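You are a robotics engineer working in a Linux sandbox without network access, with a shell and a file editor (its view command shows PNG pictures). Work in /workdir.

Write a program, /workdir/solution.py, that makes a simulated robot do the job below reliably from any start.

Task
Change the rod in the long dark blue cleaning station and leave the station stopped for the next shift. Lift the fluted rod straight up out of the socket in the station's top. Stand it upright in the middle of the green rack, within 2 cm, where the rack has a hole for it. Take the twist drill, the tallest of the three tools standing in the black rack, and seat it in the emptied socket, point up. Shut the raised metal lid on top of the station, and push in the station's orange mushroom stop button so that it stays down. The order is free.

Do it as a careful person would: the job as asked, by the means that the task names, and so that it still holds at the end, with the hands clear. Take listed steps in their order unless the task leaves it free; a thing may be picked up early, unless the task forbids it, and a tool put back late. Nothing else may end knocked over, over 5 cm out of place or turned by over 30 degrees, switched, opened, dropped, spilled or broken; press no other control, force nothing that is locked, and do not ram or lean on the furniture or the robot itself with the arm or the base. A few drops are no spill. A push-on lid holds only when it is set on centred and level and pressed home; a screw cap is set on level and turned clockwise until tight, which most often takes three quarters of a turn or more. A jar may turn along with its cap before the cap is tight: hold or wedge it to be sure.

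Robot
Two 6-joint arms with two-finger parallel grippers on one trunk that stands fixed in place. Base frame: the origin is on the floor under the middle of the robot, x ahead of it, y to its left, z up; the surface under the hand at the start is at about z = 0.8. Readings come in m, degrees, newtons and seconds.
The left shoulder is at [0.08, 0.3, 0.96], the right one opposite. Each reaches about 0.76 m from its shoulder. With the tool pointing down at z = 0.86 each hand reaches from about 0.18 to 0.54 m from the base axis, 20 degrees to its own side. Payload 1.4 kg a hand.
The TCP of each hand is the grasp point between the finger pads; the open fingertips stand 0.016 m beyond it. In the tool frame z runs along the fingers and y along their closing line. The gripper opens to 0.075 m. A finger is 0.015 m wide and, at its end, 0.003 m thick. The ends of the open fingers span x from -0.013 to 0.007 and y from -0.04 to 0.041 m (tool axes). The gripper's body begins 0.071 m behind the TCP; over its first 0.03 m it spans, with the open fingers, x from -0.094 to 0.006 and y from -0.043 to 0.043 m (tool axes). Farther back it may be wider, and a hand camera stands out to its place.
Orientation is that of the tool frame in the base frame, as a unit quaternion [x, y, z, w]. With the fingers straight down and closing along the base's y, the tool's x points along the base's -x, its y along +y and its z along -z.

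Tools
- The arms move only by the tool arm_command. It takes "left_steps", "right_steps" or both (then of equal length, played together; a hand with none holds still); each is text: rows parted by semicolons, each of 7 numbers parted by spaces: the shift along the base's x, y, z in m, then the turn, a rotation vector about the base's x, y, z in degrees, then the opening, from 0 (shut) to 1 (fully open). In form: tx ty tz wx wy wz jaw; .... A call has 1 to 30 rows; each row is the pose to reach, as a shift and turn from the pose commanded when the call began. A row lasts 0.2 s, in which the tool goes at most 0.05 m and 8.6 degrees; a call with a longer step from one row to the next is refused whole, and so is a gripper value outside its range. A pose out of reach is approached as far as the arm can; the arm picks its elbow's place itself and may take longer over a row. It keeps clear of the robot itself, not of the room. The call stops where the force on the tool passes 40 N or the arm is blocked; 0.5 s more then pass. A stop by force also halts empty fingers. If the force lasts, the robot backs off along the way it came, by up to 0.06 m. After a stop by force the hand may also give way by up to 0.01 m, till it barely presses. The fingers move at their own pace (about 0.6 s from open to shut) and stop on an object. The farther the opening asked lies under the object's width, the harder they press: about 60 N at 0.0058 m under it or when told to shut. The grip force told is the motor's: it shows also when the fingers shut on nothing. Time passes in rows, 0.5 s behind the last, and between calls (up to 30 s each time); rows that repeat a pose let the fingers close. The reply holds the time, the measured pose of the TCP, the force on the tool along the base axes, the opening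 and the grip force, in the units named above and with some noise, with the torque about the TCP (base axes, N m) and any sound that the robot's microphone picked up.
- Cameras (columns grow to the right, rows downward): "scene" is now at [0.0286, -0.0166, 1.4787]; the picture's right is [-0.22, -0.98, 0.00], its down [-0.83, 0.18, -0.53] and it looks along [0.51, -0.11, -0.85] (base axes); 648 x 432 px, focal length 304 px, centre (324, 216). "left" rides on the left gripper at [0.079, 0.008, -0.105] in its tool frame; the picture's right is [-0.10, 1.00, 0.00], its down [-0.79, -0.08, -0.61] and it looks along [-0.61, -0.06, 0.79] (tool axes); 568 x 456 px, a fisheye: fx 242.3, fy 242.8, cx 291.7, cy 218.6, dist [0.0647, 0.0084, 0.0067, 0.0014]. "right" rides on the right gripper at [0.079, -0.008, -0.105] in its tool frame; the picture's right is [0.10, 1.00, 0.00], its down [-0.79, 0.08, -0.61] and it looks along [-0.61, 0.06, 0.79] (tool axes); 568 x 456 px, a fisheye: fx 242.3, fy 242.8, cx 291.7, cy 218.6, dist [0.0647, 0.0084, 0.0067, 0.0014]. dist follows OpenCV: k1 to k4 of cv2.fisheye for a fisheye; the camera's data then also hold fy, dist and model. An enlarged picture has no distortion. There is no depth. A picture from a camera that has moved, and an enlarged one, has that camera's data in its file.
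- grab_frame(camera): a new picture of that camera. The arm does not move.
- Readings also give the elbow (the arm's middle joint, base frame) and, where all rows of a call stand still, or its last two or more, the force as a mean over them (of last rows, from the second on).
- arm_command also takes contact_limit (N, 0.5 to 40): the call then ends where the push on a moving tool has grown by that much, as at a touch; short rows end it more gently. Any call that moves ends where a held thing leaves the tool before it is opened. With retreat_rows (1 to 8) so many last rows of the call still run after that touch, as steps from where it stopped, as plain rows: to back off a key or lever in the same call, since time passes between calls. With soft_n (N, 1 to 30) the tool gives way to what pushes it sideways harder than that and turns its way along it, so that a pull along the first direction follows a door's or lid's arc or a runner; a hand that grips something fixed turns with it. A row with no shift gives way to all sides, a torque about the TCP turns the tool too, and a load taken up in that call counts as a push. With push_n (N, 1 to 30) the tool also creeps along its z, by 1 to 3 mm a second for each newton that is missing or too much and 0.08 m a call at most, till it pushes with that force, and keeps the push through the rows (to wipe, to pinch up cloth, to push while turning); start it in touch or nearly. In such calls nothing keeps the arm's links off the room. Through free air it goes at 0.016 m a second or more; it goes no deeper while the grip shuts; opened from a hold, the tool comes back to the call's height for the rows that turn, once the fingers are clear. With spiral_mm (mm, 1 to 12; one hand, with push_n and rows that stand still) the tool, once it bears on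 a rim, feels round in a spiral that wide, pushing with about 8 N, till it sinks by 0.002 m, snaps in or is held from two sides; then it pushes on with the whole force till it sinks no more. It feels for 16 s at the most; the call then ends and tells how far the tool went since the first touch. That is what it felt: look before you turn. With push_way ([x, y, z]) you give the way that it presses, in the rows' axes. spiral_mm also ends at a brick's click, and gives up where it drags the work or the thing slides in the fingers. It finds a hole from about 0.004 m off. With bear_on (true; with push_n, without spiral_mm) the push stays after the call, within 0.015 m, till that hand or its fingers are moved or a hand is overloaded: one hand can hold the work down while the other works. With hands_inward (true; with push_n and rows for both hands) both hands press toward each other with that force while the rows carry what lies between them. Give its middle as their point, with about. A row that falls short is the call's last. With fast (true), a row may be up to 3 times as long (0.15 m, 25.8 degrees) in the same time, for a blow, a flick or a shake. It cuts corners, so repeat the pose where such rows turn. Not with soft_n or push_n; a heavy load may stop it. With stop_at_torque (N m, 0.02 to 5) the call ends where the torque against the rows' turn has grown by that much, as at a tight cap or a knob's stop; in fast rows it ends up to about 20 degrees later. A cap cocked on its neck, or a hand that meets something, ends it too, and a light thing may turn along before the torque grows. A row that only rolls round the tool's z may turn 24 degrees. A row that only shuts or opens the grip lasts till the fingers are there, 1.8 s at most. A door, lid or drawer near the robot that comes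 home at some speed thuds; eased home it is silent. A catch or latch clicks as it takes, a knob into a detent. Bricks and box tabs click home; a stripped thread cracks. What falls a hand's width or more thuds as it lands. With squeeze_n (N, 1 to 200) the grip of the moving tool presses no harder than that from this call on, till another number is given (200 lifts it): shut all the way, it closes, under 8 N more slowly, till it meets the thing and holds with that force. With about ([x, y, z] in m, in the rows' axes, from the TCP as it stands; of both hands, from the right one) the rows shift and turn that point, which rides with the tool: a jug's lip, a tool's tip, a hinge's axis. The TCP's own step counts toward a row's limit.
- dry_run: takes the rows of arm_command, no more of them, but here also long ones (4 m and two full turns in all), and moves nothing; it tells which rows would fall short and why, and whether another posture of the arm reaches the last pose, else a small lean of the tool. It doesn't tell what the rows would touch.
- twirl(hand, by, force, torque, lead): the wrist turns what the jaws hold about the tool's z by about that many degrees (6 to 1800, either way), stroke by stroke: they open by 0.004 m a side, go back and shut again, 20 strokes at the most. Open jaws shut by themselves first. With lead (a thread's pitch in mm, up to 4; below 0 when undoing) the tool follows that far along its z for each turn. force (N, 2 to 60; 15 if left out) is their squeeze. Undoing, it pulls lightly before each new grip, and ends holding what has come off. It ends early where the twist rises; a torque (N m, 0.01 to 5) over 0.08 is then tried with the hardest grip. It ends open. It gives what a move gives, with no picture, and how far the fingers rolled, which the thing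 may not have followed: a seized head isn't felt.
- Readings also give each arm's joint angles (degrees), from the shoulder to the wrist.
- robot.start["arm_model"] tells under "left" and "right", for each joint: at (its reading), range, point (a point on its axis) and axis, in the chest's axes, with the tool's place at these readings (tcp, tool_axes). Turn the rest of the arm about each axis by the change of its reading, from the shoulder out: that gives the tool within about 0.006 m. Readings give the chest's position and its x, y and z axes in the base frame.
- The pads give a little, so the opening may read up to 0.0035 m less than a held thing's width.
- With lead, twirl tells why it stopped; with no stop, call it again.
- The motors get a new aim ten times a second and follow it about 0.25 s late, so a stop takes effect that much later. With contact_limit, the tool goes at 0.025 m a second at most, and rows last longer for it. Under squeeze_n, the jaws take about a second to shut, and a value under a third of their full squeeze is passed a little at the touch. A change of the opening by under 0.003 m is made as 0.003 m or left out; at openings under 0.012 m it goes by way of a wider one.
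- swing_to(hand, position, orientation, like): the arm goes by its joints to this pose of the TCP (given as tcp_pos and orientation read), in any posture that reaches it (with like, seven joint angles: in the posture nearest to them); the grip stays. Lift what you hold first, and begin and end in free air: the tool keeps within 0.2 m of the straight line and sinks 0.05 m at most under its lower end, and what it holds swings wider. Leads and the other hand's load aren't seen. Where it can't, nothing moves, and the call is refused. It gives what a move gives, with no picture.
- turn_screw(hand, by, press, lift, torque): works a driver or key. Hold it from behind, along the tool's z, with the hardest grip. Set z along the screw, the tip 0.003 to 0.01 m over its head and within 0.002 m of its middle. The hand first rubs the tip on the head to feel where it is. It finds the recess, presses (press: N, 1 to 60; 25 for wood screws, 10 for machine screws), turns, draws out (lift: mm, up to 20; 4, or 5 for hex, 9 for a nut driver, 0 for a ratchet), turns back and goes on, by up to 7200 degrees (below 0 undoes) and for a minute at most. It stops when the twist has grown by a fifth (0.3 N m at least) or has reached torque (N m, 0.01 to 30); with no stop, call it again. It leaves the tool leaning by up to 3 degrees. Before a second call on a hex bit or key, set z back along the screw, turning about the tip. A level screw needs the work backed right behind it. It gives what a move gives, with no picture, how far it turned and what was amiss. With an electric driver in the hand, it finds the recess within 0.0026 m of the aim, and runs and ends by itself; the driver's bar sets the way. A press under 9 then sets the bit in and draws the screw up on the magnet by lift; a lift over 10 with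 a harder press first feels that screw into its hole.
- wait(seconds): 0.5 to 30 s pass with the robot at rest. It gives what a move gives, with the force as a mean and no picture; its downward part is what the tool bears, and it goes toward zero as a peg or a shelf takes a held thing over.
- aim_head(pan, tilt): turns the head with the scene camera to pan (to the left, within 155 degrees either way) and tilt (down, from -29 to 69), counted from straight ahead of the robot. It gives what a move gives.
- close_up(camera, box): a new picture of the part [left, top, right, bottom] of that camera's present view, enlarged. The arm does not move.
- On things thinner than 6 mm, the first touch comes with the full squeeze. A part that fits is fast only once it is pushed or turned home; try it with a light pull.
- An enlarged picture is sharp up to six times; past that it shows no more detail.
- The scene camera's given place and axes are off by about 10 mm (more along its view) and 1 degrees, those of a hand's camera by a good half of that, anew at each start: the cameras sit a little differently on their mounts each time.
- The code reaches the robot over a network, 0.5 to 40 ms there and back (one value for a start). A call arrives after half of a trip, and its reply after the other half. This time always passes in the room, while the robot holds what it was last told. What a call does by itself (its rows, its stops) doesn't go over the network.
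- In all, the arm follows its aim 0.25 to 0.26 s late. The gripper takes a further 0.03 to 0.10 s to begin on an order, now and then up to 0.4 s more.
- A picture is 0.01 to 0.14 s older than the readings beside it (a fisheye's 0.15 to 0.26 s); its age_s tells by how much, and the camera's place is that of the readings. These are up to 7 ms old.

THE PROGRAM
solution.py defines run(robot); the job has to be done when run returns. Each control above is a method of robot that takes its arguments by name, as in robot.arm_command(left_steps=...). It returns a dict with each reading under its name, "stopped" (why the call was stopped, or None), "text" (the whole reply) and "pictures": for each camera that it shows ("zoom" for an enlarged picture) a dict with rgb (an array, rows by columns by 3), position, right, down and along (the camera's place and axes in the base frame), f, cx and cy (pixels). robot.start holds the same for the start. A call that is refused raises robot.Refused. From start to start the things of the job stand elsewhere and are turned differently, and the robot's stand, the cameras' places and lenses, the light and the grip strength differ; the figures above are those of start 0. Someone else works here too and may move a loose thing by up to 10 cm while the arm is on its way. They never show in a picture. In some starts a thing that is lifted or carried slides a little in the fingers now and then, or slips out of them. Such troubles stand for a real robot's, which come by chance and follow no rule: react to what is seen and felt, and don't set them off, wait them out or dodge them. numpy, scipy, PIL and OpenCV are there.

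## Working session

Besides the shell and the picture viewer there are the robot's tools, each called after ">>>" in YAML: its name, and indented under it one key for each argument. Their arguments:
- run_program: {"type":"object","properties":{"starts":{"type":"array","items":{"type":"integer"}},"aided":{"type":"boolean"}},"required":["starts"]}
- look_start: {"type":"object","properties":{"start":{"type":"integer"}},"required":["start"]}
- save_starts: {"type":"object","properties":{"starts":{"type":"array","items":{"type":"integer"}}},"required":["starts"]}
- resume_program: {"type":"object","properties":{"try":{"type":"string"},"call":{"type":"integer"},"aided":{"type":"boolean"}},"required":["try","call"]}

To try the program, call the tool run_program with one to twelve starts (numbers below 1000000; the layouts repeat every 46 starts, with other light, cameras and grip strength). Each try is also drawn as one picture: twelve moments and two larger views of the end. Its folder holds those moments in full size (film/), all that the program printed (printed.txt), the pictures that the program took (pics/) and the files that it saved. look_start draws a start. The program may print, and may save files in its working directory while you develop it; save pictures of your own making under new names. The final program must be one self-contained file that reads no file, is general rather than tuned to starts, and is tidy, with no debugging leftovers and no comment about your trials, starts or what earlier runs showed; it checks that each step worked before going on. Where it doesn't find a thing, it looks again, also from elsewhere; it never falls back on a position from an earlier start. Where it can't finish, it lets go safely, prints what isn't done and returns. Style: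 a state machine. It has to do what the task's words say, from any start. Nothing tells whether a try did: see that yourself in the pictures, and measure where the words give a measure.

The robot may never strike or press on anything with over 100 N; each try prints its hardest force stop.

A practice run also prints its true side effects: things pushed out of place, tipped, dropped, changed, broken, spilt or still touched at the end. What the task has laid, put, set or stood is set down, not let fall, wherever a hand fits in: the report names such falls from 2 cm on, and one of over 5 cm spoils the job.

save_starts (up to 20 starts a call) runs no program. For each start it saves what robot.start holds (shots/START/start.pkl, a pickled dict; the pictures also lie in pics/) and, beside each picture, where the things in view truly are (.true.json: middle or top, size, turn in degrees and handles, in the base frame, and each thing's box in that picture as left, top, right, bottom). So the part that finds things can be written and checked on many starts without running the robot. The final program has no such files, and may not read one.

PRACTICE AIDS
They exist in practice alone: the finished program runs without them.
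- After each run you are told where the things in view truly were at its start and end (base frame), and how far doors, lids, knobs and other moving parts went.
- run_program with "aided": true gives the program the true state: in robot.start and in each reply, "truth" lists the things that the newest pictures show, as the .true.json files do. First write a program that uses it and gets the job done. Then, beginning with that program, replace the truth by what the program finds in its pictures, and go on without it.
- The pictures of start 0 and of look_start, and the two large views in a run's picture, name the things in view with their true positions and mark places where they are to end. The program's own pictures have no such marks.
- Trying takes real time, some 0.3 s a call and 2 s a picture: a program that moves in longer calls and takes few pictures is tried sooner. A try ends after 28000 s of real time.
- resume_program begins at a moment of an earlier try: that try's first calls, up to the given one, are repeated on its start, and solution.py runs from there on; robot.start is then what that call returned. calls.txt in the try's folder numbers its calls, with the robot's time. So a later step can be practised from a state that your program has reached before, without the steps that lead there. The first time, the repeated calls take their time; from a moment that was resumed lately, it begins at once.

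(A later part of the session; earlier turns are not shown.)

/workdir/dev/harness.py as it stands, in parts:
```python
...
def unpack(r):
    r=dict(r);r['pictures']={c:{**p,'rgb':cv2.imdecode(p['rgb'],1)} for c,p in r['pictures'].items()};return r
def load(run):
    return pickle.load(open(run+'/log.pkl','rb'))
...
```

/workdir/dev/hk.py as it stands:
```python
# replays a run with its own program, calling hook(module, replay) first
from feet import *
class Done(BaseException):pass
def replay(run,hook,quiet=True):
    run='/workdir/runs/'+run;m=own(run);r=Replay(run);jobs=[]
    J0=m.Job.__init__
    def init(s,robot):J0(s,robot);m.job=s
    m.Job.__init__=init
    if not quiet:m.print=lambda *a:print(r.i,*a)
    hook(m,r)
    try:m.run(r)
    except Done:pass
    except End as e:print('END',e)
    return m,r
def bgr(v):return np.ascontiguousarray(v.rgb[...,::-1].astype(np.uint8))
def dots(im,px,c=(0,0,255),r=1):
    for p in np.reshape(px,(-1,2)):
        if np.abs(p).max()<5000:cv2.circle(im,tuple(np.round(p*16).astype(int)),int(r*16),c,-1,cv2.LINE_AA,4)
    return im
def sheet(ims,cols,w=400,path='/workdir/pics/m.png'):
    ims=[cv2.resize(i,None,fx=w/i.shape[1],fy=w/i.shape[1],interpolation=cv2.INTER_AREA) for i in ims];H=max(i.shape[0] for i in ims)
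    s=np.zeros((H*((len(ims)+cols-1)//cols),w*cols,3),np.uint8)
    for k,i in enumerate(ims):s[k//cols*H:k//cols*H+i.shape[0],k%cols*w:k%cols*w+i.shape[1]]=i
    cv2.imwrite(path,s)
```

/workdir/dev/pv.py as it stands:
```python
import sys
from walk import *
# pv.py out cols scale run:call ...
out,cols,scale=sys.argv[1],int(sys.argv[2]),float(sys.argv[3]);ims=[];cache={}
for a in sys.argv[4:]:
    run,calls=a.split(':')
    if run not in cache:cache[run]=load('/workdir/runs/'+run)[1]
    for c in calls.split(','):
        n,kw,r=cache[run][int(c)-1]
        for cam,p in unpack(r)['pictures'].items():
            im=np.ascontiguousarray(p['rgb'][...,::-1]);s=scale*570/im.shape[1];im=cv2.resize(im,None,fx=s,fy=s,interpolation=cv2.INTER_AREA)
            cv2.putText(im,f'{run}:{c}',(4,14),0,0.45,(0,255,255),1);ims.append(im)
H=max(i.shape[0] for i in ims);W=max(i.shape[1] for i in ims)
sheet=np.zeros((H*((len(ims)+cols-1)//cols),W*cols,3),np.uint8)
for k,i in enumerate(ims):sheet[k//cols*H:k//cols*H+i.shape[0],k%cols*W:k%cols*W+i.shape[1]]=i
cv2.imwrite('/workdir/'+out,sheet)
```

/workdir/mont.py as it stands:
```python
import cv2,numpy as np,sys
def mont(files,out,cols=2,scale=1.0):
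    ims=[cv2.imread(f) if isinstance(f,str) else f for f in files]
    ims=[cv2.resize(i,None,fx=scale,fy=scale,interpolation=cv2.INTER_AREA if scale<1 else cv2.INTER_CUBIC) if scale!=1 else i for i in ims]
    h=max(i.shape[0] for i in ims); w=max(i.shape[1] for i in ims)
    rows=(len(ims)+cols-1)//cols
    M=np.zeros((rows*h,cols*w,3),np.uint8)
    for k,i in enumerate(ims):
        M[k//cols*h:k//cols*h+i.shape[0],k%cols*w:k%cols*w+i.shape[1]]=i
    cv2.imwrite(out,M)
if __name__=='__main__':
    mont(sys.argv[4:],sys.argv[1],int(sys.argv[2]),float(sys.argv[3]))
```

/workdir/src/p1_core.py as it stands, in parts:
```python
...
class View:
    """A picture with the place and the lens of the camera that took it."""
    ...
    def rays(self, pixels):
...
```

>>> run_program:
  starts: [30,33,35,36,46,47,48,57]
  aided: true

```text
start 30: the program ran to its end; ended at 349 s after 270 calls; force stops 0; side effects: none; picture: runs/031_start30/film.png
truly, at the start (base frame, m): fluted ball-nose rod middle [0.742, 0.261, 0.906], turned 0.0 degrees; finished rod rack middle [0.378, 0.275, 0.817], turned -14.0 degrees; carbide drill middle [0.32, 0.081, 0.852], turned 141.0 degrees; station rod socket top [0.742, 0.261, 0.856], turned 0.0 degrees; demagnetiser lid middle [0.764, 0.21, 0.946], turned to 105.0 degrees (shut 0.0, open 105.0); station emergency stop middle [0.696, -0.137, 0.899], slid to 0.0 (shut 0.0, open 0.006); short end mill middle [0.406, 0.229, 0.844], turned -14.0 degrees; green rod tray middle [0.405, 0.42, 0.808], turned 0.0 degrees; carbide rod blank middle [0.535, -0.158, 0.809], turned -90.0 degrees; short end mill middle [0.282, 0.119, 0.844], turned 47.0 degrees; incoming rod rack middle [0.32, 0.1, 0.817], turned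 0.0 degrees; short end mill middle [0.358, 0.081, 0.844], turned -125.0 degrees; grey rod tray middle [0.535, -0.12, 0.808], turned 0.0 degrees; thick end mill middle [0.405, 0.548, 0.81], turned -90.0 degrees; red rod tray middle [0.405, 0.56, 0.808], turned 0.0 degrees; tube cap middle [0.5, -0.665, 0.901], turned 0.0 degrees
truly, at the end (base frame, m): fluted ball-nose rod middle [0.38, 0.275, 0.858], turned -24.0 degrees; finished rod rack middle [0.381, 0.274, 0.817], turned -14.0 degrees; carbide drill middle [0.743, 0.261, 0.901], turned 103.0 degrees; station rod socket top [0.742, 0.261, 0.856], turned 0.0 degrees; demagnetiser lid middle [0.764, 0.127, 0.874], turned to -0.0 degrees (shut 0.0, open 105.0); station emergency stop middle [0.696, -0.137, 0.893], slid to 0.006 (shut 0.0, open 0.006); thick end mill middle [0.405, 0.548, 0.81], turned -90.0 degrees; red rod tray middle [0.405, 0.56, 0.808], turned 0.0 degrees; green rod tray middle [0.405, 0.42, 0.808], turned 0.0 degrees; tube cap middle [0.5, -0.665, 0.901], turned 0.0 degrees; packing tube middle [0.5, -0.665, 0.85], turned 0.0 degrees
truly, parts that move: demagnetiser lid turns from 0 (shut) to 105 (open) degrees: 105 at the start, -0 to 105 on the way, -0 at the end; station emergency stop slides from 0 (shut) to 6 (open) mm: 0 at the start, 0 to 6 on the way, 6 at the end; gauge lifting lever slides from 0 (shut) to 22 (open) mm: -0 at the start, -0 to -0 on the way, -0 at the end; station power selector turns from 0 (shut) to 60 (open) degrees: 60 at the start, 60 to 60 on the way, 60 at the end; blow button slides from 0 (shut) to 4 (open) mm: -0 at the start, -0 to -0 on the way, -0 at the end; demag button slides from 0 (shut) to 4 (open) mm: -0 at the start, -0 to -0 on the way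, -0 at the end; reset button slides from 0 (shut) to 4 (open) mm: -0 at the start, -0 to -0 on the way, -0 at the end

start 33: the program ran to its end; ended at 570 s after 409 calls; force stops 0; side effects: none; picture: runs/031_start33/film.png
truly, at the start (base frame, m): fluted ball-nose rod middle [0.742, 0.311, 0.906], turned 0.0 degrees; finished rod rack middle [0.342, 0.294, 0.817], turned -50.0 degrees; carbide drill middle [0.45, 0.085, 0.852], turned 141.0 degrees; station rod socket top [0.742, 0.311, 0.856], turned 0.0 degrees; demagnetiser lid middle [0.764, 0.26, 0.946], turned to 105.0 degrees (shut 0.0, open 105.0); station emergency stop middle [0.696, -0.087, 0.899], slid to 0.0 (shut 0.0, open 0.006); short end mill middle [0.337, 0.24, 0.844], turned -50.0 degrees; short end mill middle [0.412, 0.123, 0.844], turned 47.0 degrees; green rod tray middle [0.535, 0.424, 0.808], turned 0.0 degrees; incoming rod rack middle [0.45, 0.104, 0.817], turned 0.0 degrees; short end mill middle [0.488, 0.085, 0.844], turned -125.0 degrees; carbide rod blank middle [0.535, -0.108, 0.809], turned -90.0 degrees; grey rod tray middle [0.535, -0.07, 0.808], turned 0.0 degrees; thick end mill middle [0.535, 0.552, 0.81], turned -90.0 degrees; red rod tray middle [0.535, 0.564, 0.808], turned 0.0 degrees; tube cap middle [0.5, -0.615, 0.901], turned 0.0 degrees
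truly, at the end (base frame, m): fluted ball-nose rod middle [0.347, 0.293, 0.858], turned -85.0 degrees; finished rod rack middle [0.347, 0.293, 0.817], turned -51.0 degrees; carbide drill middle [0.742, 0.311, 0.901], turned 95.0 degrees; station rod socket top [0.742, 0.311, 0.856], turned 0.0 degrees; demagnetiser lid middle [0.764, 0.177, 0.874], turned to -0.0 degrees (shut 0.0, open 105.0); station emergency stop middle [0.696, -0.087, 0.893], slid to 0.006 (shut 0.0, open 0.006); tube cap middle [0.5, -0.615, 0.901], turned 0.0 degrees; packing tube middle [0.5, -0.615, 0.85], turned 0.0 degrees; short end mill middle [0.341, 0.239, 0.844], turned -51.0 degrees
truly, parts that move: demagnetiser lid turns from 0 (shut) to 105 (open) degrees: 105 at the start, -0 to 105 on the way, -0 at the end; station emergency stop slides from 0 (shut) to 6 (open) mm: 0 at the start, 0 to 6 on the way, 6 at the end; gauge lifting lever slides from 0 (shut) to 22 (open) mm: -0 at the start, -0 to -0 on the way, -0 at the end; station power selector turns from 0 (shut) to 60 (open) degrees: 60 at the start, 60 to 60 on the way, 60 at the end; blow button slides from 0 (shut) to 4 (open) mm: -0 at the start, -0 to -0 on the way, -0 at the end; demag button slides from 0 (shut) to 4 (open) mm: -0 at the start, -0 to -0 on the way, -0 at the end; reset button slides from 0 (shut) to 4 (open) mm: -0 at the start, -0 to -0 on the way, -0 at the end; stop button slides from 0 (shut) to 4 (open) mm: -0 at the start, -0 to -0 on the way, -0 at the end
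take_piece: the left arm was stopped: stopped in row 4 (left hand): the held thing left the tool; the commanded pose is now the measured one
take_piece: the left arm was stopped: stopped in row 4 (left hand): the held thing left the tool; the commanded pose is now the measured one
fetch_piece: the rod was not made out where it lies
fetch_piece: the fingers missed the rod
fetch_piece: the fingers missed the rod

start 35: the program ran to its end; ended at 278 s after 198 calls; force stops 0; side effects: none; picture: runs/031_start35/film.png
truly, at the start (base frame, m): fluted ball-nose rod middle [0.742, 0.061, 0.906], turned 0.0 degrees; finished rod rack middle [0.308, 0.159, 0.817], turned -128.0 degrees; carbide drill middle [0.45, -0.074, 0.852], turned 141.0 degrees; station rod socket top [0.742, 0.061, 0.856], turned 0.0 degrees; demagnetiser lid middle [0.764, 0.01, 0.946], turned to 105.0 degrees (shut 0.0, open 105.0); station emergency stop middle [0.696, -0.337, 0.899], slid to 0.0 (shut 0.0, open 0.006); grey rod tray middle [0.535, -0.32, 0.808], turned 0.0 degrees; green rod tray middle [0.535, 0.265, 0.808], turned 0.0 degrees; carbide rod blank middle [0.535, -0.358, 0.809], turned -90.0 degrees; red rod tray middle [0.535, 0.405, 0.808], turned 0.0 degrees; short end mill middle [0.255, 0.153, 0.844], turned -128.0 degrees; short end mill middle [0.488, -0.074, 0.844], turned -125.0 degrees; incoming rod rack middle [0.45, -0.055, 0.817], turned 0.0 degrees; short end mill middle [0.412, -0.036, 0.844], turned 47.0 degrees
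truly, at the end (base frame, m): fluted ball-nose rod middle [0.307, 0.159, 0.858], turned -48.0 degrees; finished rod rack middle [0.308, 0.159, 0.817], turned -128.0 degrees; carbide drill middle [0.742, 0.061, 0.901], turned -168.0 degrees; station rod socket top [0.742, 0.061, 0.856], turned 0.0 degrees; demagnetiser lid middle [0.764, -0.073, 0.874], turned to -0.0 degrees (shut 0.0, open 105.0); station emergency stop middle [0.696, -0.337, 0.893], slid to 0.006 (shut 0.0, open 0.006)
truly, parts that move: demagnetiser lid turns from 0 (shut) to 105 (open) degrees: 105 at the start, -0 to 105 on the way, -0 at the end; station emergency stop slides from 0 (shut) to 6 (open) mm: 0 at the start, 0 to 6 on the way, 6 at the end; station power selector turns from 0 (shut) to 60 (open) degrees: 60 at the start, 60 to 60 on the way, 60 at the end; gauge lifting lever slides from 0 (shut) to 22 (open) mm: -0 at the start, -0 to -0 on the way, -0 at the end; blow button slides from 0 (shut) to 4 (open) mm: -0 at the start, -0 to -0 on the way, -0 at the end; stop button slides from 0 (shut) to 4 (open) mm: -0 at the start, -0 to -0 on the way, -0 at the end; demag button slides from 0 (shut) to 4 (open) mm: -0 at the start, -0 to -0 on the way, -0 at the end; reset button slides from 0 (shut) to 4 (open) mm: -0 at the start, -0 to -0 on the way, -0 at the end

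start 36: the program ran to its end; ended at 295 s after 209 calls; force stops 0; side effects: none; picture: runs/031_start36/film.png
truly, at the start (base frame, m): fluted ball-nose rod middle [0.742, 0.061, 0.906], turned 0.0 degrees; finished rod rack middle [0.338, 0.073, 0.817], turned -173.0 degrees; carbide drill middle [0.316, -0.119, 0.852], turned 141.0 degrees; station rod socket top [0.742, 0.061, 0.856], turned 0.0 degrees; demagnetiser lid middle [0.764, 0.01, 0.946], turned to 105.0 degrees (shut 0.0, open 105.0); station emergency stop middle [0.696, -0.337, 0.899], slid to 0.0 (shut 0.0, open 0.006); thick end mill middle [0.401, 0.348, 0.81], turned -90.0 degrees; red rod tray middle [0.401, 0.36, 0.808], turned 0.0 degrees; green rod tray middle [0.401, 0.22, 0.808], turned 0.0 degrees; grey rod tray middle [0.535, -0.32, 0.808], turned 0.0 degrees; carbide rod blank middle [0.535, -0.358, 0.809], turned -90.0 degrees; short end mill middle [0.354, -0.119, 0.844], turned -125.0 degrees; short end mill middle [0.296, 0.106, 0.844], turned -173.0 degrees; incoming rod rack middle [0.316, -0.1, 0.817], turned 0.0 degrees; short end mill middle [0.278, -0.081, 0.844], turned 47.0 degrees
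truly, at the end (base frame, m): fluted ball-nose rod middle [0.338, 0.073, 0.858], turned 4.0 degrees; finished rod rack middle [0.338, 0.073, 0.817], turned -173.0 degrees; carbide drill middle [0.742, 0.061, 0.901], turned -169.0 degrees; station rod socket top [0.742, 0.061, 0.856], turned 0.0 degrees; demagnetiser lid middle [0.764, -0.073, 0.874], turned to -0.0 degrees (shut 0.0, open 105.0); station emergency stop middle [0.696, -0.337, 0.893], slid to 0.006 (shut 0.0, open 0.006); red rod tray middle [0.401, 0.36, 0.808], turned 0.0 degrees; thick end mill middle [0.401, 0.348, 0.81], turned -90.0 degrees
truly, parts that move: demagnetiser lid turns from 0 (shut) to 105 (open) degrees: 105 at the start, -0 to 105 on the way, -0 at the end; station emergency stop slides from 0 (shut) to 6 (open) mm: 0 at the start, 0 to 6 on the way, 6 at the end; station power selector turns from 0 (shut) to 60 (open) degrees: 60 at the start, 60 to 60 on the way, 60 at the end; gauge lifting lever slides from 0 (shut) to 22 (open) mm: -0 at the start, -0 to -0 on the way, -0 at the end; blow button slides from 0 (shut) to 4 (open) mm: -0 at the start, -0 to -0 on the way, -0 at the end; stop button slides from 0 (shut) to 4 (open) mm: -0 at the start, -0 to -0 on the way, -0 at the end; demag button slides from 0 (shut) to 4 (open) mm: -0 at the start, -0 to -0 on the way, -0 at the end; reset button slides from 0 (shut) to 4 (open) mm: -0 at the start, -0 to -0 on the way, -0 at the end

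start 46: the program ran to its end; ended at 291 s after 204 calls; force stops 0; side effects: none; picture: runs/031_start46/film.png
truly, at the start (base frame, m): fluted ball-nose rod middle [0.742, 0.061, 0.906], turned 0.0 degrees; finished rod rack middle [0.242, 0.174, 0.817], turned -6.0 degrees; carbide drill middle [0.337, -0.119, 0.852], turned 141.0 degrees; station rod socket top [0.742, 0.061, 0.856], turned 0.0 degrees; demagnetiser lid middle [0.764, 0.01, 0.946], turned to 105.0 degrees (shut 0.0, open 105.0); station emergency stop middle [0.696, -0.337, 0.899], slid to 0.0 (shut 0.0, open 0.006); thick end mill middle [0.422, 0.348, 0.81], turned -90.0 degrees; red rod tray middle [0.422, 0.36, 0.808], turned 0.0 degrees; green rod tray middle [0.422, 0.22, 0.808], turned 0.0 degrees; grey rod tray middle [0.535, -0.32, 0.808], turned 0.0 degrees; carbide rod blank middle [0.535, -0.358, 0.809], turned -90.0 degrees; short end mill middle [0.375, -0.119, 0.844], turned -125.0 degrees; short end mill middle [0.276, 0.133, 0.844], turned -6.0 degrees; incoming rod rack middle [0.337, -0.1, 0.817], turned 0.0 degrees; short end mill middle [0.299, -0.081, 0.844], turned 47.0 degrees
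truly, at the end (base frame, m): fluted ball-nose rod middle [0.242, 0.174, 0.858], turned -78.0 degrees; finished rod rack middle [0.242, 0.174, 0.817], turned -5.0 degrees; carbide drill middle [0.742, 0.061, 0.901], turned -124.0 degrees; station rod socket top [0.742, 0.061, 0.856], turned 0.0 degrees; demagnetiser lid middle [0.764, -0.073, 0.874], turned to -0.0 degrees (shut 0.0, open 105.0); station emergency stop middle [0.696, -0.337, 0.893], slid to 0.006 (shut 0.0, open 0.006); red rod tray middle [0.422, 0.36, 0.808], turned 0.0 degrees; thick end mill middle [0.422, 0.348, 0.81], turned -90.0 degrees
truly, parts that move: demagnetiser lid turns from 0 (shut) to 105 (open) degrees: 105 at the start, -0 to 105 on the way, -0 at the end; station emergency stop slides from 0 (shut) to 6 (open) mm: 0 at the start, 0 to 6 on the way, 6 at the end; station power selector turns from 0 (shut) to 60 (open) degrees: 60 at the start, 60 to 60 on the way, 60 at the end; gauge lifting lever slides from 0 (shut) to 22 (open) mm: -0 at the start, -0 to -0 on the way, -0 at the end; blow button slides from 0 (shut) to 4 (open) mm: -0 at the start, -0 to -0 on the way, -0 at the end; stop button slides from 0 (shut) to 4 (open) mm: -0 at the start, -0 to -0 on the way, -0 at the end; demag button slides from 0 (shut) to 4 (open) mm: -0 at the start, -0 to -0 on the way, -0 at the end; reset button slides from 0 (shut) to 4 (open) mm: -0 at the start, -0 to -0 on the way, -0 at the end

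start 47: the program ran to its end; ended at 289 s after 211 calls; force stops 1, the hardest at 40 N; side effects: none; picture: runs/031_start47/film.png
truly, at the start (base frame, m): fluted ball-nose rod middle [0.742, 0.061, 0.906], turned 0.0 degrees; finished rod rack middle [0.28, 0.128, 0.817], turned 49.0 degrees; carbide drill middle [0.366, -0.119, 0.852], turned 141.0 degrees; station rod socket top [0.742, 0.061, 0.856], turned 0.0 degrees; demagnetiser lid middle [0.764, 0.01, 0.946], turned to 105.0 degrees (shut 0.0, open 105.0); station emergency stop middle [0.696, -0.337, 0.899], slid to 0.0 (shut 0.0, open 0.006); thick end mill middle [0.451, 0.348, 0.81], turned -90.0 degrees; red rod tray middle [0.451, 0.36, 0.808], turned 0.0 degrees; green rod tray middle [0.451, 0.22, 0.808], turned 0.0 degrees; grey rod tray middle [0.535, -0.32, 0.808], turned 0.0 degrees; carbide rod blank middle [0.535, -0.358, 0.809], turned -90.0 degrees; short end mill middle [0.404, -0.119, 0.844], turned -125.0 degrees; short end mill middle [0.334, 0.131, 0.844], turned 49.0 degrees; incoming rod rack middle [0.366, -0.1, 0.817], turned 0.0 degrees; short end mill middle [0.328, -0.081, 0.844], turned 47.0 degrees
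truly, at the end (base frame, m): fluted ball-nose rod middle [0.28, 0.127, 0.858], turned -53.0 degrees; finished rod rack middle [0.281, 0.127, 0.817], turned 49.0 degrees; carbide drill middle [0.742, 0.061, 0.901], turned -168.0 degrees; station rod socket top [0.742, 0.061, 0.856], turned 0.0 degrees; demagnetiser lid middle [0.764, -0.073, 0.874], turned to -0.0 degrees (shut 0.0, open 105.0); station emergency stop middle [0.696, -0.337, 0.893], slid to 0.006 (shut 0.0, open 0.006)
truly, parts that move: demagnetiser lid turns from 0 (shut) to 105 (open) degrees: 105 at the start, -0 to 105 on the way, -0 at the end; station emergency stop slides from 0 (shut) to 6 (open) mm: 0 at the start, 0 to 6 on the way, 6 at the end; station power selector turns from 0 (shut) to 60 (open) degrees: 60 at the start, 60 to 60 on the way, 60 at the end; gauge lifting lever slides from 0 (shut) to 22 (open) mm: -0 at the start, -0 to -0 on the way, -0 at the end; blow button slides from 0 (shut) to 4 (open) mm: -0 at the start, -0 to -0 on the way, -0 at the end; stop button slides from 0 (shut) to 4 (open) mm: -0 at the start, -0 to -0 on the way, -0 at the end; demag button slides from 0 (shut) to 4 (open) mm: -0 at the start, -0 to -0 on the way, -0 at the end; reset button slides from 0 (shut) to 4 (open) mm: -0 at the start, -0 to -0 on the way, -0 at the end

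start 48: the program ran to its end; ended at 446 s after 393 calls; force stops 0; side effects: none; picture: runs/031_start48/film.png
truly, at the start (base frame, m): fluted ball-nose rod middle [0.742, 0.061, 0.906], turned 0.0 degrees; finished rod rack middle [0.308, 0.12, 0.817], turned 165.0 degrees; carbide drill middle [0.408, -0.119, 0.852], turned 141.0 degrees; station rod socket top [0.742, 0.061, 0.856], turned 0.0 degrees; demagnetiser lid middle [0.764, 0.01, 0.946], turned to 105.0 degrees (shut 0.0, open 105.0); station emergency stop middle [0.696, -0.337, 0.899], slid to 0.0 (shut 0.0, open 0.006); thick end mill middle [0.493, 0.348, 0.81], turned -90.0 degrees; red rod tray middle [0.493, 0.36, 0.808], turned 0.0 degrees; green rod tray middle [0.493, 0.22, 0.808], turned 0.0 degrees; grey rod tray middle [0.535, -0.32, 0.808], turned 0.0 degrees; carbide rod blank middle [0.535, -0.358, 0.809], turned -90.0 degrees; short end mill middle [0.281, 0.167, 0.844], turned 165.0 degrees; short end mill middle [0.446, -0.119, 0.844], turned -125.0 degrees; incoming rod rack middle [0.408, -0.1, 0.817], turned 0.0 degrees; short end mill middle [0.37, -0.081, 0.844], turned 47.0 degrees
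truly, at the end (base frame, m): fluted ball-nose rod middle [0.308, 0.12, 0.858], turned 56.0 degrees; finished rod rack middle [0.308, 0.12, 0.817], turned 165.0 degrees; carbide drill middle [0.742, 0.061, 0.901], turned -170.0 degrees; station rod socket top [0.742, 0.061, 0.856], turned 0.0 degrees; demagnetiser lid middle [0.764, -0.073, 0.874], turned to -0.0 degrees (shut 0.0, open 105.0); station emergency stop middle [0.696, -0.337, 0.893], slid to 0.006 (shut 0.0, open 0.006)
truly, parts that move: demagnetiser lid turns from 0 (shut) to 105 (open) degrees: 105 at the start, -0 to 105 on the way, -0 at the end; station emergency stop slides from 0 (shut) to 6 (open) mm: 0 at the start, 0 to 6 on the way, 6 at the end; station power selector turns from 0 (shut) to 60 (open) degrees: 60 at the start, 60 to 60 on the way, 60 at the end; gauge lifting lever slides from 0 (shut) to 22 (open) mm: -0 at the start, -0 to -0 on the way, -0 at the end; blow button slides from 0 (shut) to 4 (open) mm: -0 at the start, -0 to -0 on the way, -0 at the end; stop button slides from 0 (shut) to 4 (open) mm: -0 at the start, -0 to -0 on the way, -0 at the end; demag button slides from 0 (shut) to 4 (open) mm: -0 at the start, -0 to -0 on the way, -0 at the end; reset button slides from 0 (shut) to 4 (open) mm: -0 at the start, -0 to -0 on the way, -0 at the end
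seek_piece: it is not clear how the drill lies
find_piece: a part of the station is not where it was expected
find_piece: a part of the station is not where it was expected
find_piece: a part of the station is not where it was expected
find_piece: a part of the station is not where it was expected
find_piece: a part of the station is not where it was expected
find_piece: a part of the station is not where it was expected
find_piece: a part of the station is not where it was expected
find_piece: a part of the station is not where it was expected
find_piece: a part of the station is not where it was expected
find_piece: a part of the station is not where it was expected
find_piece: a part of the station is not where it was expected
find_piece: a part of the station is not where it was expected
find_piece: a part of the station is not where it was expected
find_piece: a part of the station is not where it was expected
find_piece: a part of the station is not where it was expected
find_piece: a part of the station is not where it was expected
find_piece: a part of the station is not where it was expected
find_piece: a part of the station is not where it was expected
find_piece: a part of the station is not where it was expected
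find_piece: a part of the station is not where it was expected
find_piece: a part of the station is not where it was expected
find_piece: a part of the station is not where it was expected
find_piece: a part of the station is not where it was expected
find_piece: a part of the station is not where it was expected
find_piece: a part of the station is not where it was expected
find_piece: a part of the station is not where it was expected
find_piece: a part of the station is not where it was expected
find_piece: a part of the station is not where it was expected
find_piece: a part of the station is not where it was expected
find_piece: a part of the station is not where it was expected
find_piece: a part of the station is not where it was expected
Not done: the drill is not in the socket.

start 57: the program ran to its end; ended at 274 s after 199 calls; force stops 0; side effects: none; picture: runs/031_start57/film.png
truly, at the start (base frame, m): fluted ball-nose rod middle [0.742, 0.061, 0.906], turned 0.0 degrees; finished rod rack middle [0.349, 0.056, 0.817], turned -98.0 degrees; carbide drill middle [0.45, -0.184, 0.852], turned 141.0 degrees; station rod socket top [0.742, 0.061, 0.856], turned 0.0 degrees; demagnetiser lid middle [0.764, 0.01, 0.946], turned to 105.0 degrees (shut 0.0, open 105.0); station emergency stop middle [0.696, -0.337, 0.899], slid to 0.0 (shut 0.0, open 0.006); short end mill middle [0.488, -0.184, 0.844], turned -125.0 degrees; grey rod tray middle [0.535, -0.32, 0.808], turned 0.0 degrees; incoming rod rack middle [0.45, -0.165, 0.817], turned 0.0 degrees; short end mill middle [0.412, -0.146, 0.844], turned 47.0 degrees; thick end mill middle [0.535, 0.283, 0.81], turned -90.0 degrees; carbide rod blank middle [0.535, -0.358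, 0.809], turned -90.0 degrees; red rod tray middle [0.535, 0.295, 0.808], turned 0.0 degrees; green rod tray middle [0.535, 0.155, 0.808], turned 0.0 degrees; short end mill middle [0.306, 0.024, 0.844], turned -98.0 degrees
truly, at the end (base frame, m): fluted ball-nose rod middle [0.349, 0.057, 0.858], turned -20.0 degrees; finished rod rack middle [0.349, 0.056, 0.817], turned -98.0 degrees; carbide drill middle [0.742, 0.061, 0.901], turned -169.0 degrees; station rod socket top [0.742, 0.061, 0.856], turned 0.0 degrees; demagnetiser lid middle [0.764, -0.073, 0.874], turned to -0.0 degrees (shut 0.0, open 105.0); station emergency stop middle [0.696, -0.337, 0.893], slid to 0.006 (shut 0.0, open 0.006)
truly, parts that move: demagnetiser lid turns from 0 (shut) to 105 (open) degrees: 105 at the start, -0 to 105 on the way, -0 at the end; station emergency stop slides from 0 (shut) to 6 (open) mm: 0 at the start, 0 to 6 on the way, 6 at the end; station power selector turns from 0 (shut) to 60 (open) degrees: 60 at the start, 60 to 60 on the way, 60 at the end; gauge lifting lever slides from 0 (shut) to 22 (open) mm: -0 at the start, -0 to -0 on the way, -0 at the end; blow button slides from 0 (shut) to 4 (open) mm: -0 at the start, -0 to -0 on the way, -0 at the end; stop button slides from 0 (shut) to 4 (open) mm: -0 at the start, -0 to -0 on the way, -0 at the end; demag button slides from 0 (shut) to 4 (open) mm: -0 at the start, -0 to -0 on the way, -0 at the end; reset button slides from 0 (shut) to 4 (open) mm: -0 at the start, -0 to -0 on the way, -0 at the end
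```

```bash
cd /workdir/dev; python3 slides.py '031*'; grep -n -A14 "state find_piece" ../runs/031_start48/dbg.txt | sed -n 18,60p | cut -c1-170
```

```text
031_start30 2 flu@92(+11s)[-7, 3, -4] flu@96(+16s)[4, -3, 4] car@223(+14s)[19, -4, -2]
031_start33 5 OUT@94(+7s) flu@112(+4s)[16, 0, 5] OUT@113(+6s) flu@227(+19s)[-7, 1, -6] flu@261(+9s)[7, -3, 0] car@351(+14s)[-1, -3, -5]
031_start35 2 car@164(+14s)[-1, -4, -4]
031_start36 2 flu@91(+10s)[0, 1, 13] flu@95(+18s)[-5, 0, -11] car@161(+14s)[6, 3, -16]
031_start46 2 flu@89(+11s)[-9, 6, 0] flu@93(+19s)[-6, -5, -3] car@159(+14s)[0, 2, 9]
031_start47 2 flu@90(+11s)[0, -1, 7] car@174(+13s)[1, 2, -9]
031_start48 2 flu@90(+10s)[-11, 4, -3] flu@94(+18s)[-12, 0, 11] car@160(+14s)[1, -4, 4] car@162(+15s)[-9, 5, 1] car@164(+17s)[11, -3, -3] car@166(+19s)[-37, 2, 5] car@167(+20s)[33, 1, 1]
031_start57 2 flu@90(+10s)[1, 1, 11] flu@94(+16s)[-5, -1, -6] car@158(+13s)[0, 1, -14] car@188(+38s)[-6, 0, 2] car@189(+40s)[7, 0, -2]
113-188 DBG round 0.01255 0.32 [ 29.3 -22.2 -25.3]
114-188 DBG round 0.01255 0.31 [  9.3 -10.8 -11.5]
115-188 DBG round 0.01255 0.86 [ 42.8 -27.1 -50.5]
116-189 DBG round 0.01255 0.86 [-8.6  4.4  7.6]
117-189 DBG round 0.01255 0.12 [-9.   9.3 10.1]
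118-190 DBG stands [0.4051 0.2025] [np.float64(-6.3), np.float64(3.3)]
119-190 DBG state seek_piece
120-201 DBG new [[[0.817, 0.084, 0.8], [0.921, 0.095, 0.8]]]
121-203 seek_piece: it is not clear how the drill lies
122:203 DBG state find_piece
123-206 DBG round 0.01255 0.26 [ 42.1 -43.3 -46.4]
124-206 DBG round 0.01255 0.26 [ 35.5 -49.7 -38.1]
125-206 DBG round 0.01255 0.21 [ 3.8 -3.6 -1.4]
126-208 DBG round 0.01255 0.28 [ 20.5  -9.8 -14.1]
127-208 DBG round 0.01255 0.49 [ 16.1  -7.6 -12.8]
128-208 DBG round 0.01255 0.4 [ 21.1 -15.7 -14.5]
129-210 DBG round 0.01255 0.21 [ 14.5 -14.8 -15.4]
130-210 DBG round 0.01255 0.06 [-0.9 -5.7 -2.9]
131-210 DBG round 0.01255 0.15 [-4.8  0.   2.1]
132-210 find_piece: a part of the station is not where it was expected
133:210 DBG state find_piece
134-212 DBG round 0.01255 0.26 [ 45.  -44.4 -47.2]
135-212 DBG round 0.01255 0.21 [ 32.4 -43.5 -33.5]
136-212 DBG round 0.01255 0.22 [ 27.1 -39.1 -22.2]
137-214 DBG round 0.01255 0.28 [ 19.9 -10.  -14.3]
138-214 DBG round 0.01255 0.49 [ 16.2  -7.6 -12.9]
139-214 DBG round 0.01255 0.21 [-21.2   4.1  16.2]
140-216 DBG round 0.01255 0.21 [ 57.  -54.8 -59.9]
141-216 DBG round 0.01255 0.19 [ 1.  -4.9 -3.6]
142-216 DBG round 0.01255 0.44 [ 37.9 -32.4 -38.2]
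143-216 find_piece: a part of the station is not where it was expected
144:216 DBG state find_piece
145-218 DBG round 0.01255 0.29 [ 11.4 -14.3  -7.8]
146-218 DBG round 0.01255 0.28 [ 41.9 -42.1 -44.9]
147-218 DBG round 0.01255 0.24 [ 37.1 -49.9 -39.3]
148-220 DBG round 0.01255 0.28 [ 20.1  -9.6 -13.8]
149-220 DBG round 0.01255 0.49 [ 14.9  -6.9 -12.1]
150-220 DBG round 0.01255 0.22 [-4.6 -0.4  5.1]
151-222 DBG round 0.01255 0.24 [ 35.1 -35.1 -38.1]
152-222 DBG round 0.01255 0.26 [ 18.6 -11.3 -11.9]
153-222 DBG round 0.01255 0.17 [ 24.6 -30.2 -30.6]
154-222 find_piece: a part of the station is not where it was expected
155:222 DBG state find_piece
```

```bash
cd /workdir/dev; grep -v -E "DBG (holes|round|seat|lift|pushed)" ../runs/031_start33/dbg.txt | sed -n '18,110p' | cut -c1-210
```

```text
62 DBG lid -0.065 []
63 DBG lid -0.095 []
64 DBG lid -0.11 ['heard: click']
65 DBG state next_part
65 DBG state choose_rod
76 DBG state take_piece
76 DBG plan [10.   9.   4.3  4.   4.   2.5  3.7  2.2  3.3  1.8  3.   1.5] 0
87 DBG pick [-2.7 -0.3 -5.2] [1.6 0.2]
88 DBG pick [-0.2  0.3  0.5] [ 0.8 -0.1]
89 DBG held 0.0083 [54.9  0.1 25.7] [-0.9    0.001 -0.435]
94 take_piece: the left arm was stopped: stopped in row 4 (left hand): the held thing left the tool; the commanded pose is now the measured one
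94 DBG state find_piece
98 DBG stands [0.9901 0.9505] [np.float64(-6.2), np.float64(4.2)]
98 DBG state take_piece
98 DBG plan [10.   9.   4.3  4.   4.   2.5  3.7  2.2  3.3  1.8  3.   1.5] 0
108 DBG pick [ 0.6  0.3 -1.3] [0.7 0.1]
109 DBG held 0.0065 [53.5 -0.4 25.4] [-0.898 -0.001 -0.439]
113 take_piece: the left arm was stopped: stopped in row 4 (left hand): the held thing left the tool; the commanded pose is now the measured one
113 DBG state find_piece
117 DBG stands [0.1089 0.099 ] [np.float64(-1.9), np.float64(2.2)]
117 DBG state seek_piece
128 DBG new [[[0.76, 0.45, 0.8], [0.803, 0.349, 0.8]]]
130 DBG ways -1.5 [(4, [[0.685, 0.412, 0.881], [0.723, 0.32, 0.881]]), (7, [[0.66, 0.396, 0.905], [0.722, 0.321, 0.881]])]
130 DBG state fetch_piece
130 DBG fetch 5.0 left True [0.693 0.378 0.892] [54.  0. 39.] [-0.91  0.   -0.42] 0.036 [ 16.  69.  31.  50.  22. -96.]
134 DBG bars [(4, 0.304, 1, -2.09), (7, 0.292, -28, -1.68), (8, 0.303, 15, -2.01), (9, 0.281, 27, -1.47), (10, 0.3, -14, -2.07), (12, 0.236, -37, -0.83)]
134 DBG bar [[0.681, 0.417, 0.88], [0.722, 0.325, 0.881]]
134 DBG fetch 7.7 left True [0.69  0.383 0.892] [54.  0. 39.] [-0.91  0.   -0.42] 0.036 [ 17.  66.  37.  46.  22. -97.]
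137 DBG bars [(0, 0.018, -4, -0.47)]
137 DBG bar [[0.681, 0.412, 0.883], [0.713, 0.317, 0.879]]
137 fetch_piece: the rod was not made out where it lies
138 DBG state seek_piece
149 DBG new [[[0.773, 0.553, 0.8], [0.808, 0.446, 0.8]]]
151 DBG ways -1.17 [(1, [[0.697, 0.503, 0.881], [0.728, 0.408, 0.881]]), (8, [[0.659, 0.475, 0.916], [0.727, 0.409, 0.882]])]
151 DBG state fetch_piece
151 DBG fetch 2.1 left False [0.7   0.465 0.889] [-23.   0.  63.] [ 0.47 -0.   -0.88] 0.059 [22. 61. 52. 14. 41. 44.]
155 DBG bars [(1, 0.27, 2, -1.35), (8, 0.241, -35, -1.0), (9, 0.245, -25, -0.3), (9, 0.257, 15, -2.11), (10, 0.246, -15, -1.49)]
155 DBG bar [[0.697, 0.509, 0.88], [0.73, 0.415, 0.882]]
155 DBG fetch 2.1 left False [0.7   0.471 0.889] [-23.   0.  63.] [ 0.47 -0.   -0.88] 0.059 [23. 61. 53. 12. 41. 42.]
158 DBG bars [(0, 0.292, 2, -1.18)]
158 DBG bar [[0.695, 0.512, 0.88], [0.728, 0.417, 0.882]]
158 DBG fetch 2.1 left False [0.699 0.473 0.889] [-23.   0.  63.] [ 0.47 -0.   -0.88] 0.059 [23. 61. 53. 12. 42. 42.]
162 DBG touch [ 2.3 -0.8  2. ]
163 DBG pinch 0.0 [ 3.2 -0.2  1. ]
164 fetch_piece: the fingers missed the rod
167 DBG state seek_piece
178 DBG new [[[0.806, 0.602, 0.8], [0.9, 0.535, 0.8]]]
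180 DBG ways -2.07 [(1, [[0.727, 0.547, 0.881], [0.809, 0.489, 0.881]]), (7, [[0.726, 0.547, 0.881], [0.765, 0.462, 0.917]])]
180 DBG state fetch_piece
180 DBG fetch 3.2 left False [0.737 0.53  0.888] [-23.   0.  83.] [ 0.34 -0.   -0.94] 0.059 [23. 67. 47. -4. 19.  7.]
184 DBG bars [(1, 0.273, 0, -1.68), (7, 0.193, 41, -1.59), (10, 0.237, 14, -1.23), (11, 0.212, 28, -1.54), (12, 0.189, 51, -1.98), (14, 0.273, -14, -1.17)]
184 DBG bar [[0.735, 0.553, 0.881], [0.816, 0.495, 0.881]]
184 DBG fetch 1.8 left False [0.731 0.545 0.888] [-28.   0.  98.] [ 0.34 -0.   -0.94] 0.059 [24. 68. 47. -3. 20.  8.]
187 DBG bars [(0, 0.274, 0, -1.55)]
187 DBG bar [[0.724, 0.555, 0.881], [0.806, 0.497, 0.881]]
187 DBG fetch 2.8 left False [0.734 0.538 0.888] [-23.   0.  83.] [ 0.34 -0.   -0.94] 0.059 [23. 68. 47. -3. 20.  7.]
191 DBG touch [ 2.5 -0.4  1. ]
192 DBG pinch 0.0 [5.7 0.1 5.6]
193 fetch_piece: the fingers missed the rod
195 DBG state seek_piece
206 DBG new [[[0.804, 0.605, 0.8], [0.93, 0.625, 0.8]]]
208 DBG ways -1.99 [(10, [[0.724, 0.551, 0.881], [0.823, 0.558, 0.893]]), (12, [[0.732, 0.552, 0.881], [0.83, 0.567, 0.881]])]
208 DBG state fetch_piece
208 DBG fetch 7.2 left False [0.724 0.551 0.89 ] [-38.   0.  91.] [ 0.47 -0.   -0.88] 0.036 [25. 66. 48. -2. 19.  8.]
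212 DBG bars [(10, 0.266, 12, -0.74), (12, 0.263, 0, -1.31), (22, 0.047, 87, -1.53), (23, 0.259, 29, 0.84)]
212 DBG bar [[0.715, 0.56, 0.881], [0.813, 0.573, 0.893]]
212 DBG fetch 7.2 left False [0.715 0.56  0.89 ] [-38.   0.  91.] [ 0.47 -0.   -0.88] 0.036 [25. 64. 53. -5. 17.  7.]
215 DBG bars [(0, 0.271, 12, -2.11)]
215 DBG bar [[0.715, 0.563, 0.881], [0.814, 0.578, 0.893]]
215 DBG fetch 7.2 left False [0.716 0.563 0.89 ] [-38.   0.  91.] [ 0.47 -0.   -0.88] 0.036 [25. 64. 52. -5. 15.  6.]
219 DBG touch [ 0.8  0.5 -5.2]
220 DBG pinch 0.0088 [ 0.9  0.6 -5.1]
222 DBG state lay_piece
222 DBG lay 25.6 [[0.283, -0.129, 0.805], [0.331, -0.046, 0.834]] [-41.  36.  94.  39.  44.  74.]
231 DBG state seek_piece
243 DBG new [[[0.273, -0.133, 0.8], [0.329, -0.053, 0.8]]]
245 DBG ways 1.79 [(5, [[0.273, -0.131, 0.805], [0.33, -0.05, 0.805]]), (7, [[0.265, -0.124, 0.829], [0.329, -0.051, 0.806]])]
245 DBG state fetch_piece
245 DBG fetch 19.0 left True [ 0.31  -0.078  0.818] [54.  0. 39.] [-0.91  0.   -0.42] 0.036 [-42.  44.  90.  43.  25. -98.]
250 DBG bars [(5, 0.375, 0, 1.13), (7, 0.372, -24, 1.15), (8, 0.366, 36, 0.93), (8, 0.339, 46, 0.59), (9, 0.346, -34, 1.0), (10, 0.377, -12, 1.16)]
250 DBG bar [[0.275, -0.138, 0.805], [0.33, -0.055, 0.805]]
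250 DBG fetch 19.0 left True [ 0.311 -0.084  0.818] [54.  0. 39.] [-0.91  0.   -0.42] 0.036 [ -43.   44.   90.   42.   25. -100.]
253 DBG bars [(0, 0.378, 0, 1.43)]
253 DBG bar [[0.273, -0.14, 0.805], [0.328, -0.056, 0.805]]
253 DBG fetch 19.0 left True [ 0.309 -0.085  0.818] [54.  0. 39.] [-0.91  0.   -0.42] 0.036 [ -43.   44.   90.   41.   25. -101.]
257 DBG touch [ 0.4 -2.1  0.1]
258 DBG pinch 0.0091 [ 0.7 -2.2 -0. ]
260 DBG state set_piece
264 DBG sighted green rack [ 1.  1. -1.]
265 DBG put 9.7 -35
271 DBG foot 0.54 0.75 [0.9673 0.8383]
271 DBG slid 0.0 [123.   -9.  -29.1]
271 DBG slid 0.011 None
```

```bash
cd /workdir/dev; grep -n -B12 -A4 "^188 DBG round" ../runs/031_start48/dbg.txt | head -30 | cut -c1-150; python3 pv.py pics/m.png 3 0.8 031_start48:188,189,190,206,208,210
```

```text
101-172 DBG seek [ 2.3 -2.5] 26.0 [-1.5  0.1]
102-174 DBG round 0.01255 0.76 [-0.1  0.5 -0.6]
103-174 DBG seek [-0.7 -0.2] 4.5 [ 0.3 -0. ]
104-176 DBG round 0.01255 0.74 [ 0.  -0.5  0.3]
105-176 DBG down [-0.4 -0.4 -0.9]
106-178 DBG round 0.01255 0.64 [-0.2  0.2 -0.4]
107-178 DBG down [ 0.9  0.  -5.6]
108-179 DBG seat [ 0.9  0.2 -6.6]
109-180 DBG seat [  0.9   0.1 -10.7]
110-181 DBG seat [  0.7   0.3 -18.3]
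111-182 DBG pushed [  0.8  -0.1 -20. ]
112-186 DBG state find_piece
113:188 DBG round 0.01255 0.32 [ 29.3 -22.2 -25.3]
114:188 DBG round 0.01255 0.31 [  9.3 -10.8 -11.5]
115:188 DBG round 0.01255 0.86 [ 42.8 -27.1 -50.5]
116-189 DBG round 0.01255 0.86 [-8.6  4.4  7.6]
117-189 DBG round 0.01255 0.12 [-9.   9.3 10.1]
118-190 DBG stands [0.4051 0.2025] [np.float64(-6.3), np.float64(3.3)]
119-190 DBG state seek_piece
```

View /workdir/pics/m.png

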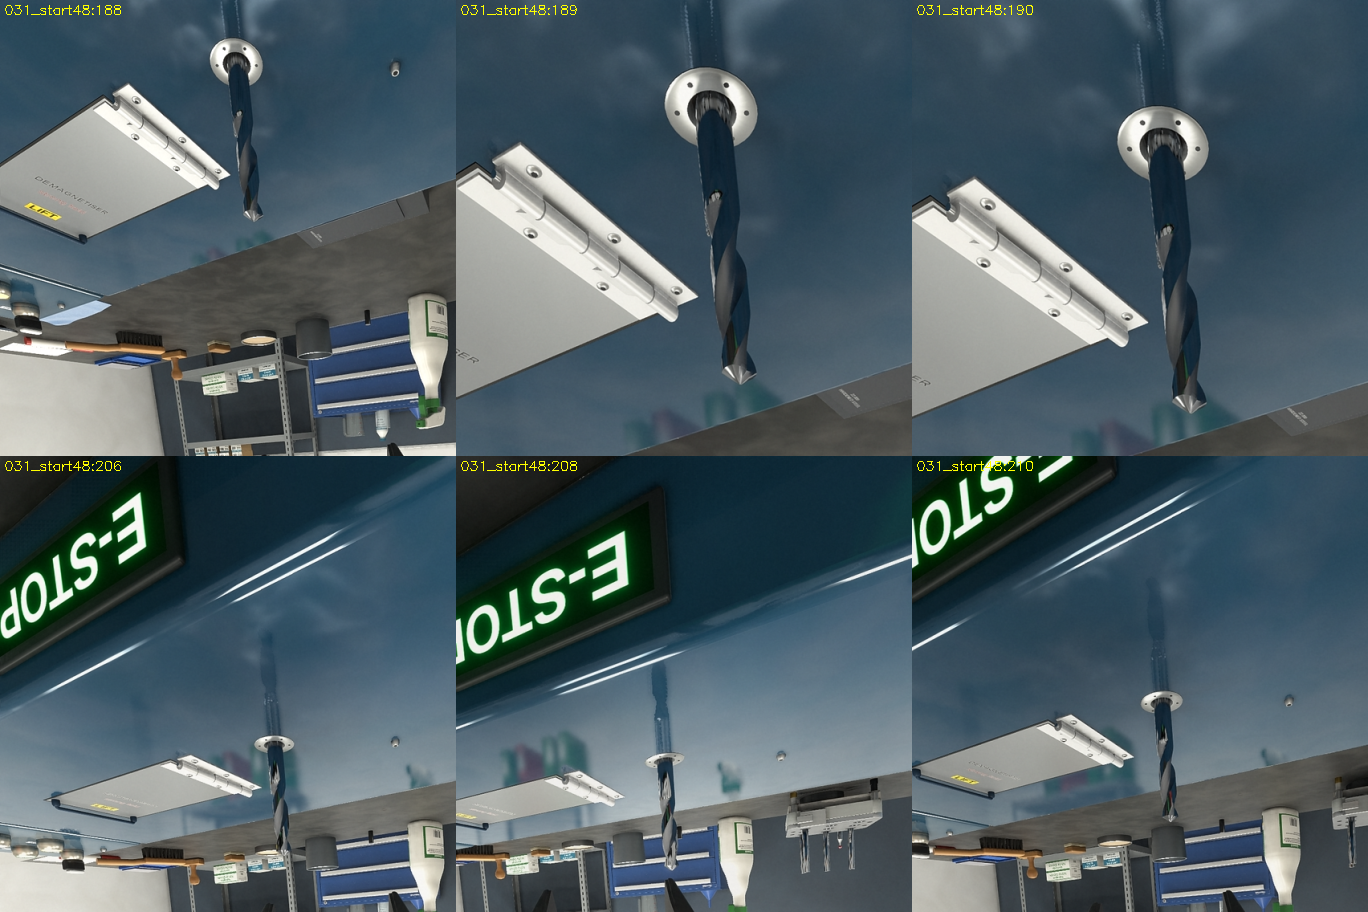

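```bash
cd /workdir/dev; python3 - <<'E'
from walk import *
st,log=load('/workdir/runs/031_start48')
for i in list(range(181,190))+[204,205]:
    n,kw,r=log[i]
    if n=='arm_command':
        rows=np.array([[float(x) for x in s.split()] for s in kw['left_steps'].split(';')])
        print(i+1,r['clock'],len(rows),np.round(rows[-1],3),r['left_tcp_pos'],r['left_joint angles'],r['stopped'])
    else:
        p=list(r['pictures'].values())[0];print(i+1,n,kw,p['position'],p['along'],p.get('age_s'))
print(log[186][2]['text'][:1500])
E
```

```text
182 254.7 3 [-0.011  0.004 -0.04   2.077  5.749  0.006  0.   ] [0.7452, 0.0552, 0.9495] [19.5, 64.6, 0.0, 41.8, 0.5, 89.0, -1.8] None
183 255.8 3 [ 0.008 -0.003  0.026 -1.388 -3.836 -0.006  0.   ] [0.745, 0.0554, 0.9509] [19.6, 64.5, 0.0, 41.8, 0.6, 89.1, -1.8] None
184 257.5 5 [0.    0.    0.    0.    0.    0.    0.533] [0.7454, 0.0557, 0.9528] [19.5, 64.5, 0.0, 41.3, 1.1, 89.2, -1.8] None
185 258.8 4 [ 0.004  0.001  0.06  -1.293 -3.292 -0.923  0.533] [0.7487, 0.0566, 1.005] [19.1, 64.1, 0.0, 32.8, 7.1, 88.0, -2.0] None
186 259.9 3 [-0.01  -0.003  0.038 -0.288  0.017  1.092  0.533] [0.7399, 0.0586, 1.0432] [19.5, 62.2, 0.0, 27.7, 13.7, 89.5, -1.7] None
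187 262.5 10 [-0.087  0.073  0.011  5.87  14.958 -0.904  0.533] [0.6541, 0.1264, 1.0473] [15.3, 39.2, 0.0, 54.5, 27.2, 85.2, -4.2] None
188 close_up {'camera': 'left', 'box': [150, 0, 348, 197]} [0.5352 0.1826 1.0332] [ 0.899  -0.4223  0.1163] 0.184
189 close_up {'camera': 'left', 'box': [195, 0, 290, 95]} [0.5354 0.1822 1.032 ] [ 0.8987 -0.4226  0.1176] 0.178
190 close_up {'camera': 'left', 'box': [198, 0, 293, 95]} [0.5358 0.1824 1.0327] [ 0.8986 -0.4221  0.1199] 0.174
205 285.3 16 [  0.293  -0.092  -0.044  -6.251 -19.634  -4.512   0.533] [0.6348, 0.1334, 1.0072] [15.1, 32.0, 0.0, 76.3, 11.3, 85.1, -4.4] None
206 close_up {'camera': 'left', 'box': [146, 0, 348, 202]} [0.5169 0.1894 0.9899] [ 0.8957 -0.4224  0.1388] 0.178
clock: 262.5
left_tcp_pos: [0.6541, 0.1264, 1.0473]
left_orientation: [0.168, 0.853, -0.084, 0.487]
left_ft_force: [10.2, -2.9, 4.1]
left_wrist_torque: [0.01, 0.13, 0.0]
left_grip_width: 0.0405
left_finger_force: 0.1
left_joint angles: [15.3, 39.2, 0.0, 54.5, 27.2, 85.2, -4.2]
left_elbow: [0.2399, 0.2508, 1.164]
right_tcp_pos: [0.1069, -0.5751, 1.0232]
right_orientation: [0.617, 0.731, -0.188, 0.223]
right_ft_force: [0.4, 0.9, -0.5]
right_wrist_torque: [-0.04, 0.02, 0.0]
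right_grip_width: 0.0
right_finger_force: 35.7
right_joint angles: [-80.3, -19.5, 0.0, 114.5, 51.1, 90.0, 0.0]
right_elbow: [0.0491, -0.2331, 1.209]
left joints allow a turn about the tool's z of: [110.0, -120.0]
chest position: [-0.0001, -0.0001, 0.96]
chest axes: [[1.0, 0.0, 0.0], [0.0, 1.0, 0.0], [0.0, 0.0, 1.0]]
head pan, tilt: [-4.2, 51.9]
```

```bash
cd /workdir/dev; python3 - <<'E'
from hk import *
import walk as W
st,log=load('/workdir/runs/031_start48')
for i,px in ((188,(236,60)),(189,(255,107)),(206,(275,288)),(208,(208,305))):
    p=list(unpack(log[i-1][2])['pictures'].values())[0];v=W.View(p);s=v.size[0]/456
    ray=v.rays(np.array(px)*s);d=np.array([0.742,0.061,0.8745])-v.camera.origin
    print(i,v.size,v.focal,v.centre,'seen el',np.degrees(np.arcsin(ray[2])).round(1),'az',np.degrees(np.arctan2(ray[1],ray[0])).round(1),'true el',np.degrees(np.arcsin(d[2]/np.linalg.norm(d))).round(1),np.degrees(np.arctan2(d[1],d[0])).round(1))
def hook(m,r):
    o=m.Job.sight_station
    def f(s,arm,near,*a):
        print(r.i,'near',near.origin,near.up,'bias',np.degrees(arm.bias),arm.mount)
        if r.i>206:raise Done()
        return o(s,arm,near,*a)
    m.Job.sight_station=f
replay('031_start48',hook)
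E
```

```text
188 [568 568] [473.4 473.4] [410.3 609.8] seen el -42.1 az -31.7 true el -33.5 -30.5
189 [568 568] [857.6 857.6] [ 516.3 1036.7] seen el -40.1 az -31.4 true el -33.3 -30.4
206 [568 568] [462.1 462.1] [414.1 599.3] seen el -20.1 az -30.5 true el -24.0 -29.7
208 [568 568] [455. 455.] [191.  581.7] seen el -15.1 az -14.9 true el -19.7 -13.8
29 near [ 0.6936 -0.326   0.8745] [0. 0. 1.] bias [0. 0. 0. 0. 0. 0.] [ 0.0025 -0.0045  0.0033]
53 near [0.7343 0.0726 0.8745] [0. 0. 1.] bias [ 0.      0.8515  0.1972  2.4805  0.3509 -0.1736] [-0.0076 -0.0011  0.0102]
186 near [0.7374 0.0574 0.8748] [0.0016 0.0069 1.    ] bias [ 0.      0.8737  0.3031  2.0703 -0.4046 -1.8621] [-0.0076 -0.0011  0.0102]
203 near [0.7142 0.0659 0.8314] [ 0.0886 -0.025   0.9958] bias [ 0.      0.8737  0.3031  2.0703 -0.4046 -1.8621] [-0.0076 -0.0011  0.0102]
210 near [0.7142 0.0659 0.8314] [ 0.0886 -0.025   0.9958] bias [ 0.      0.8737  0.3031  2.0703 -0.4046 -1.8621] [-0.0076 -0.0011  0.0102]
```

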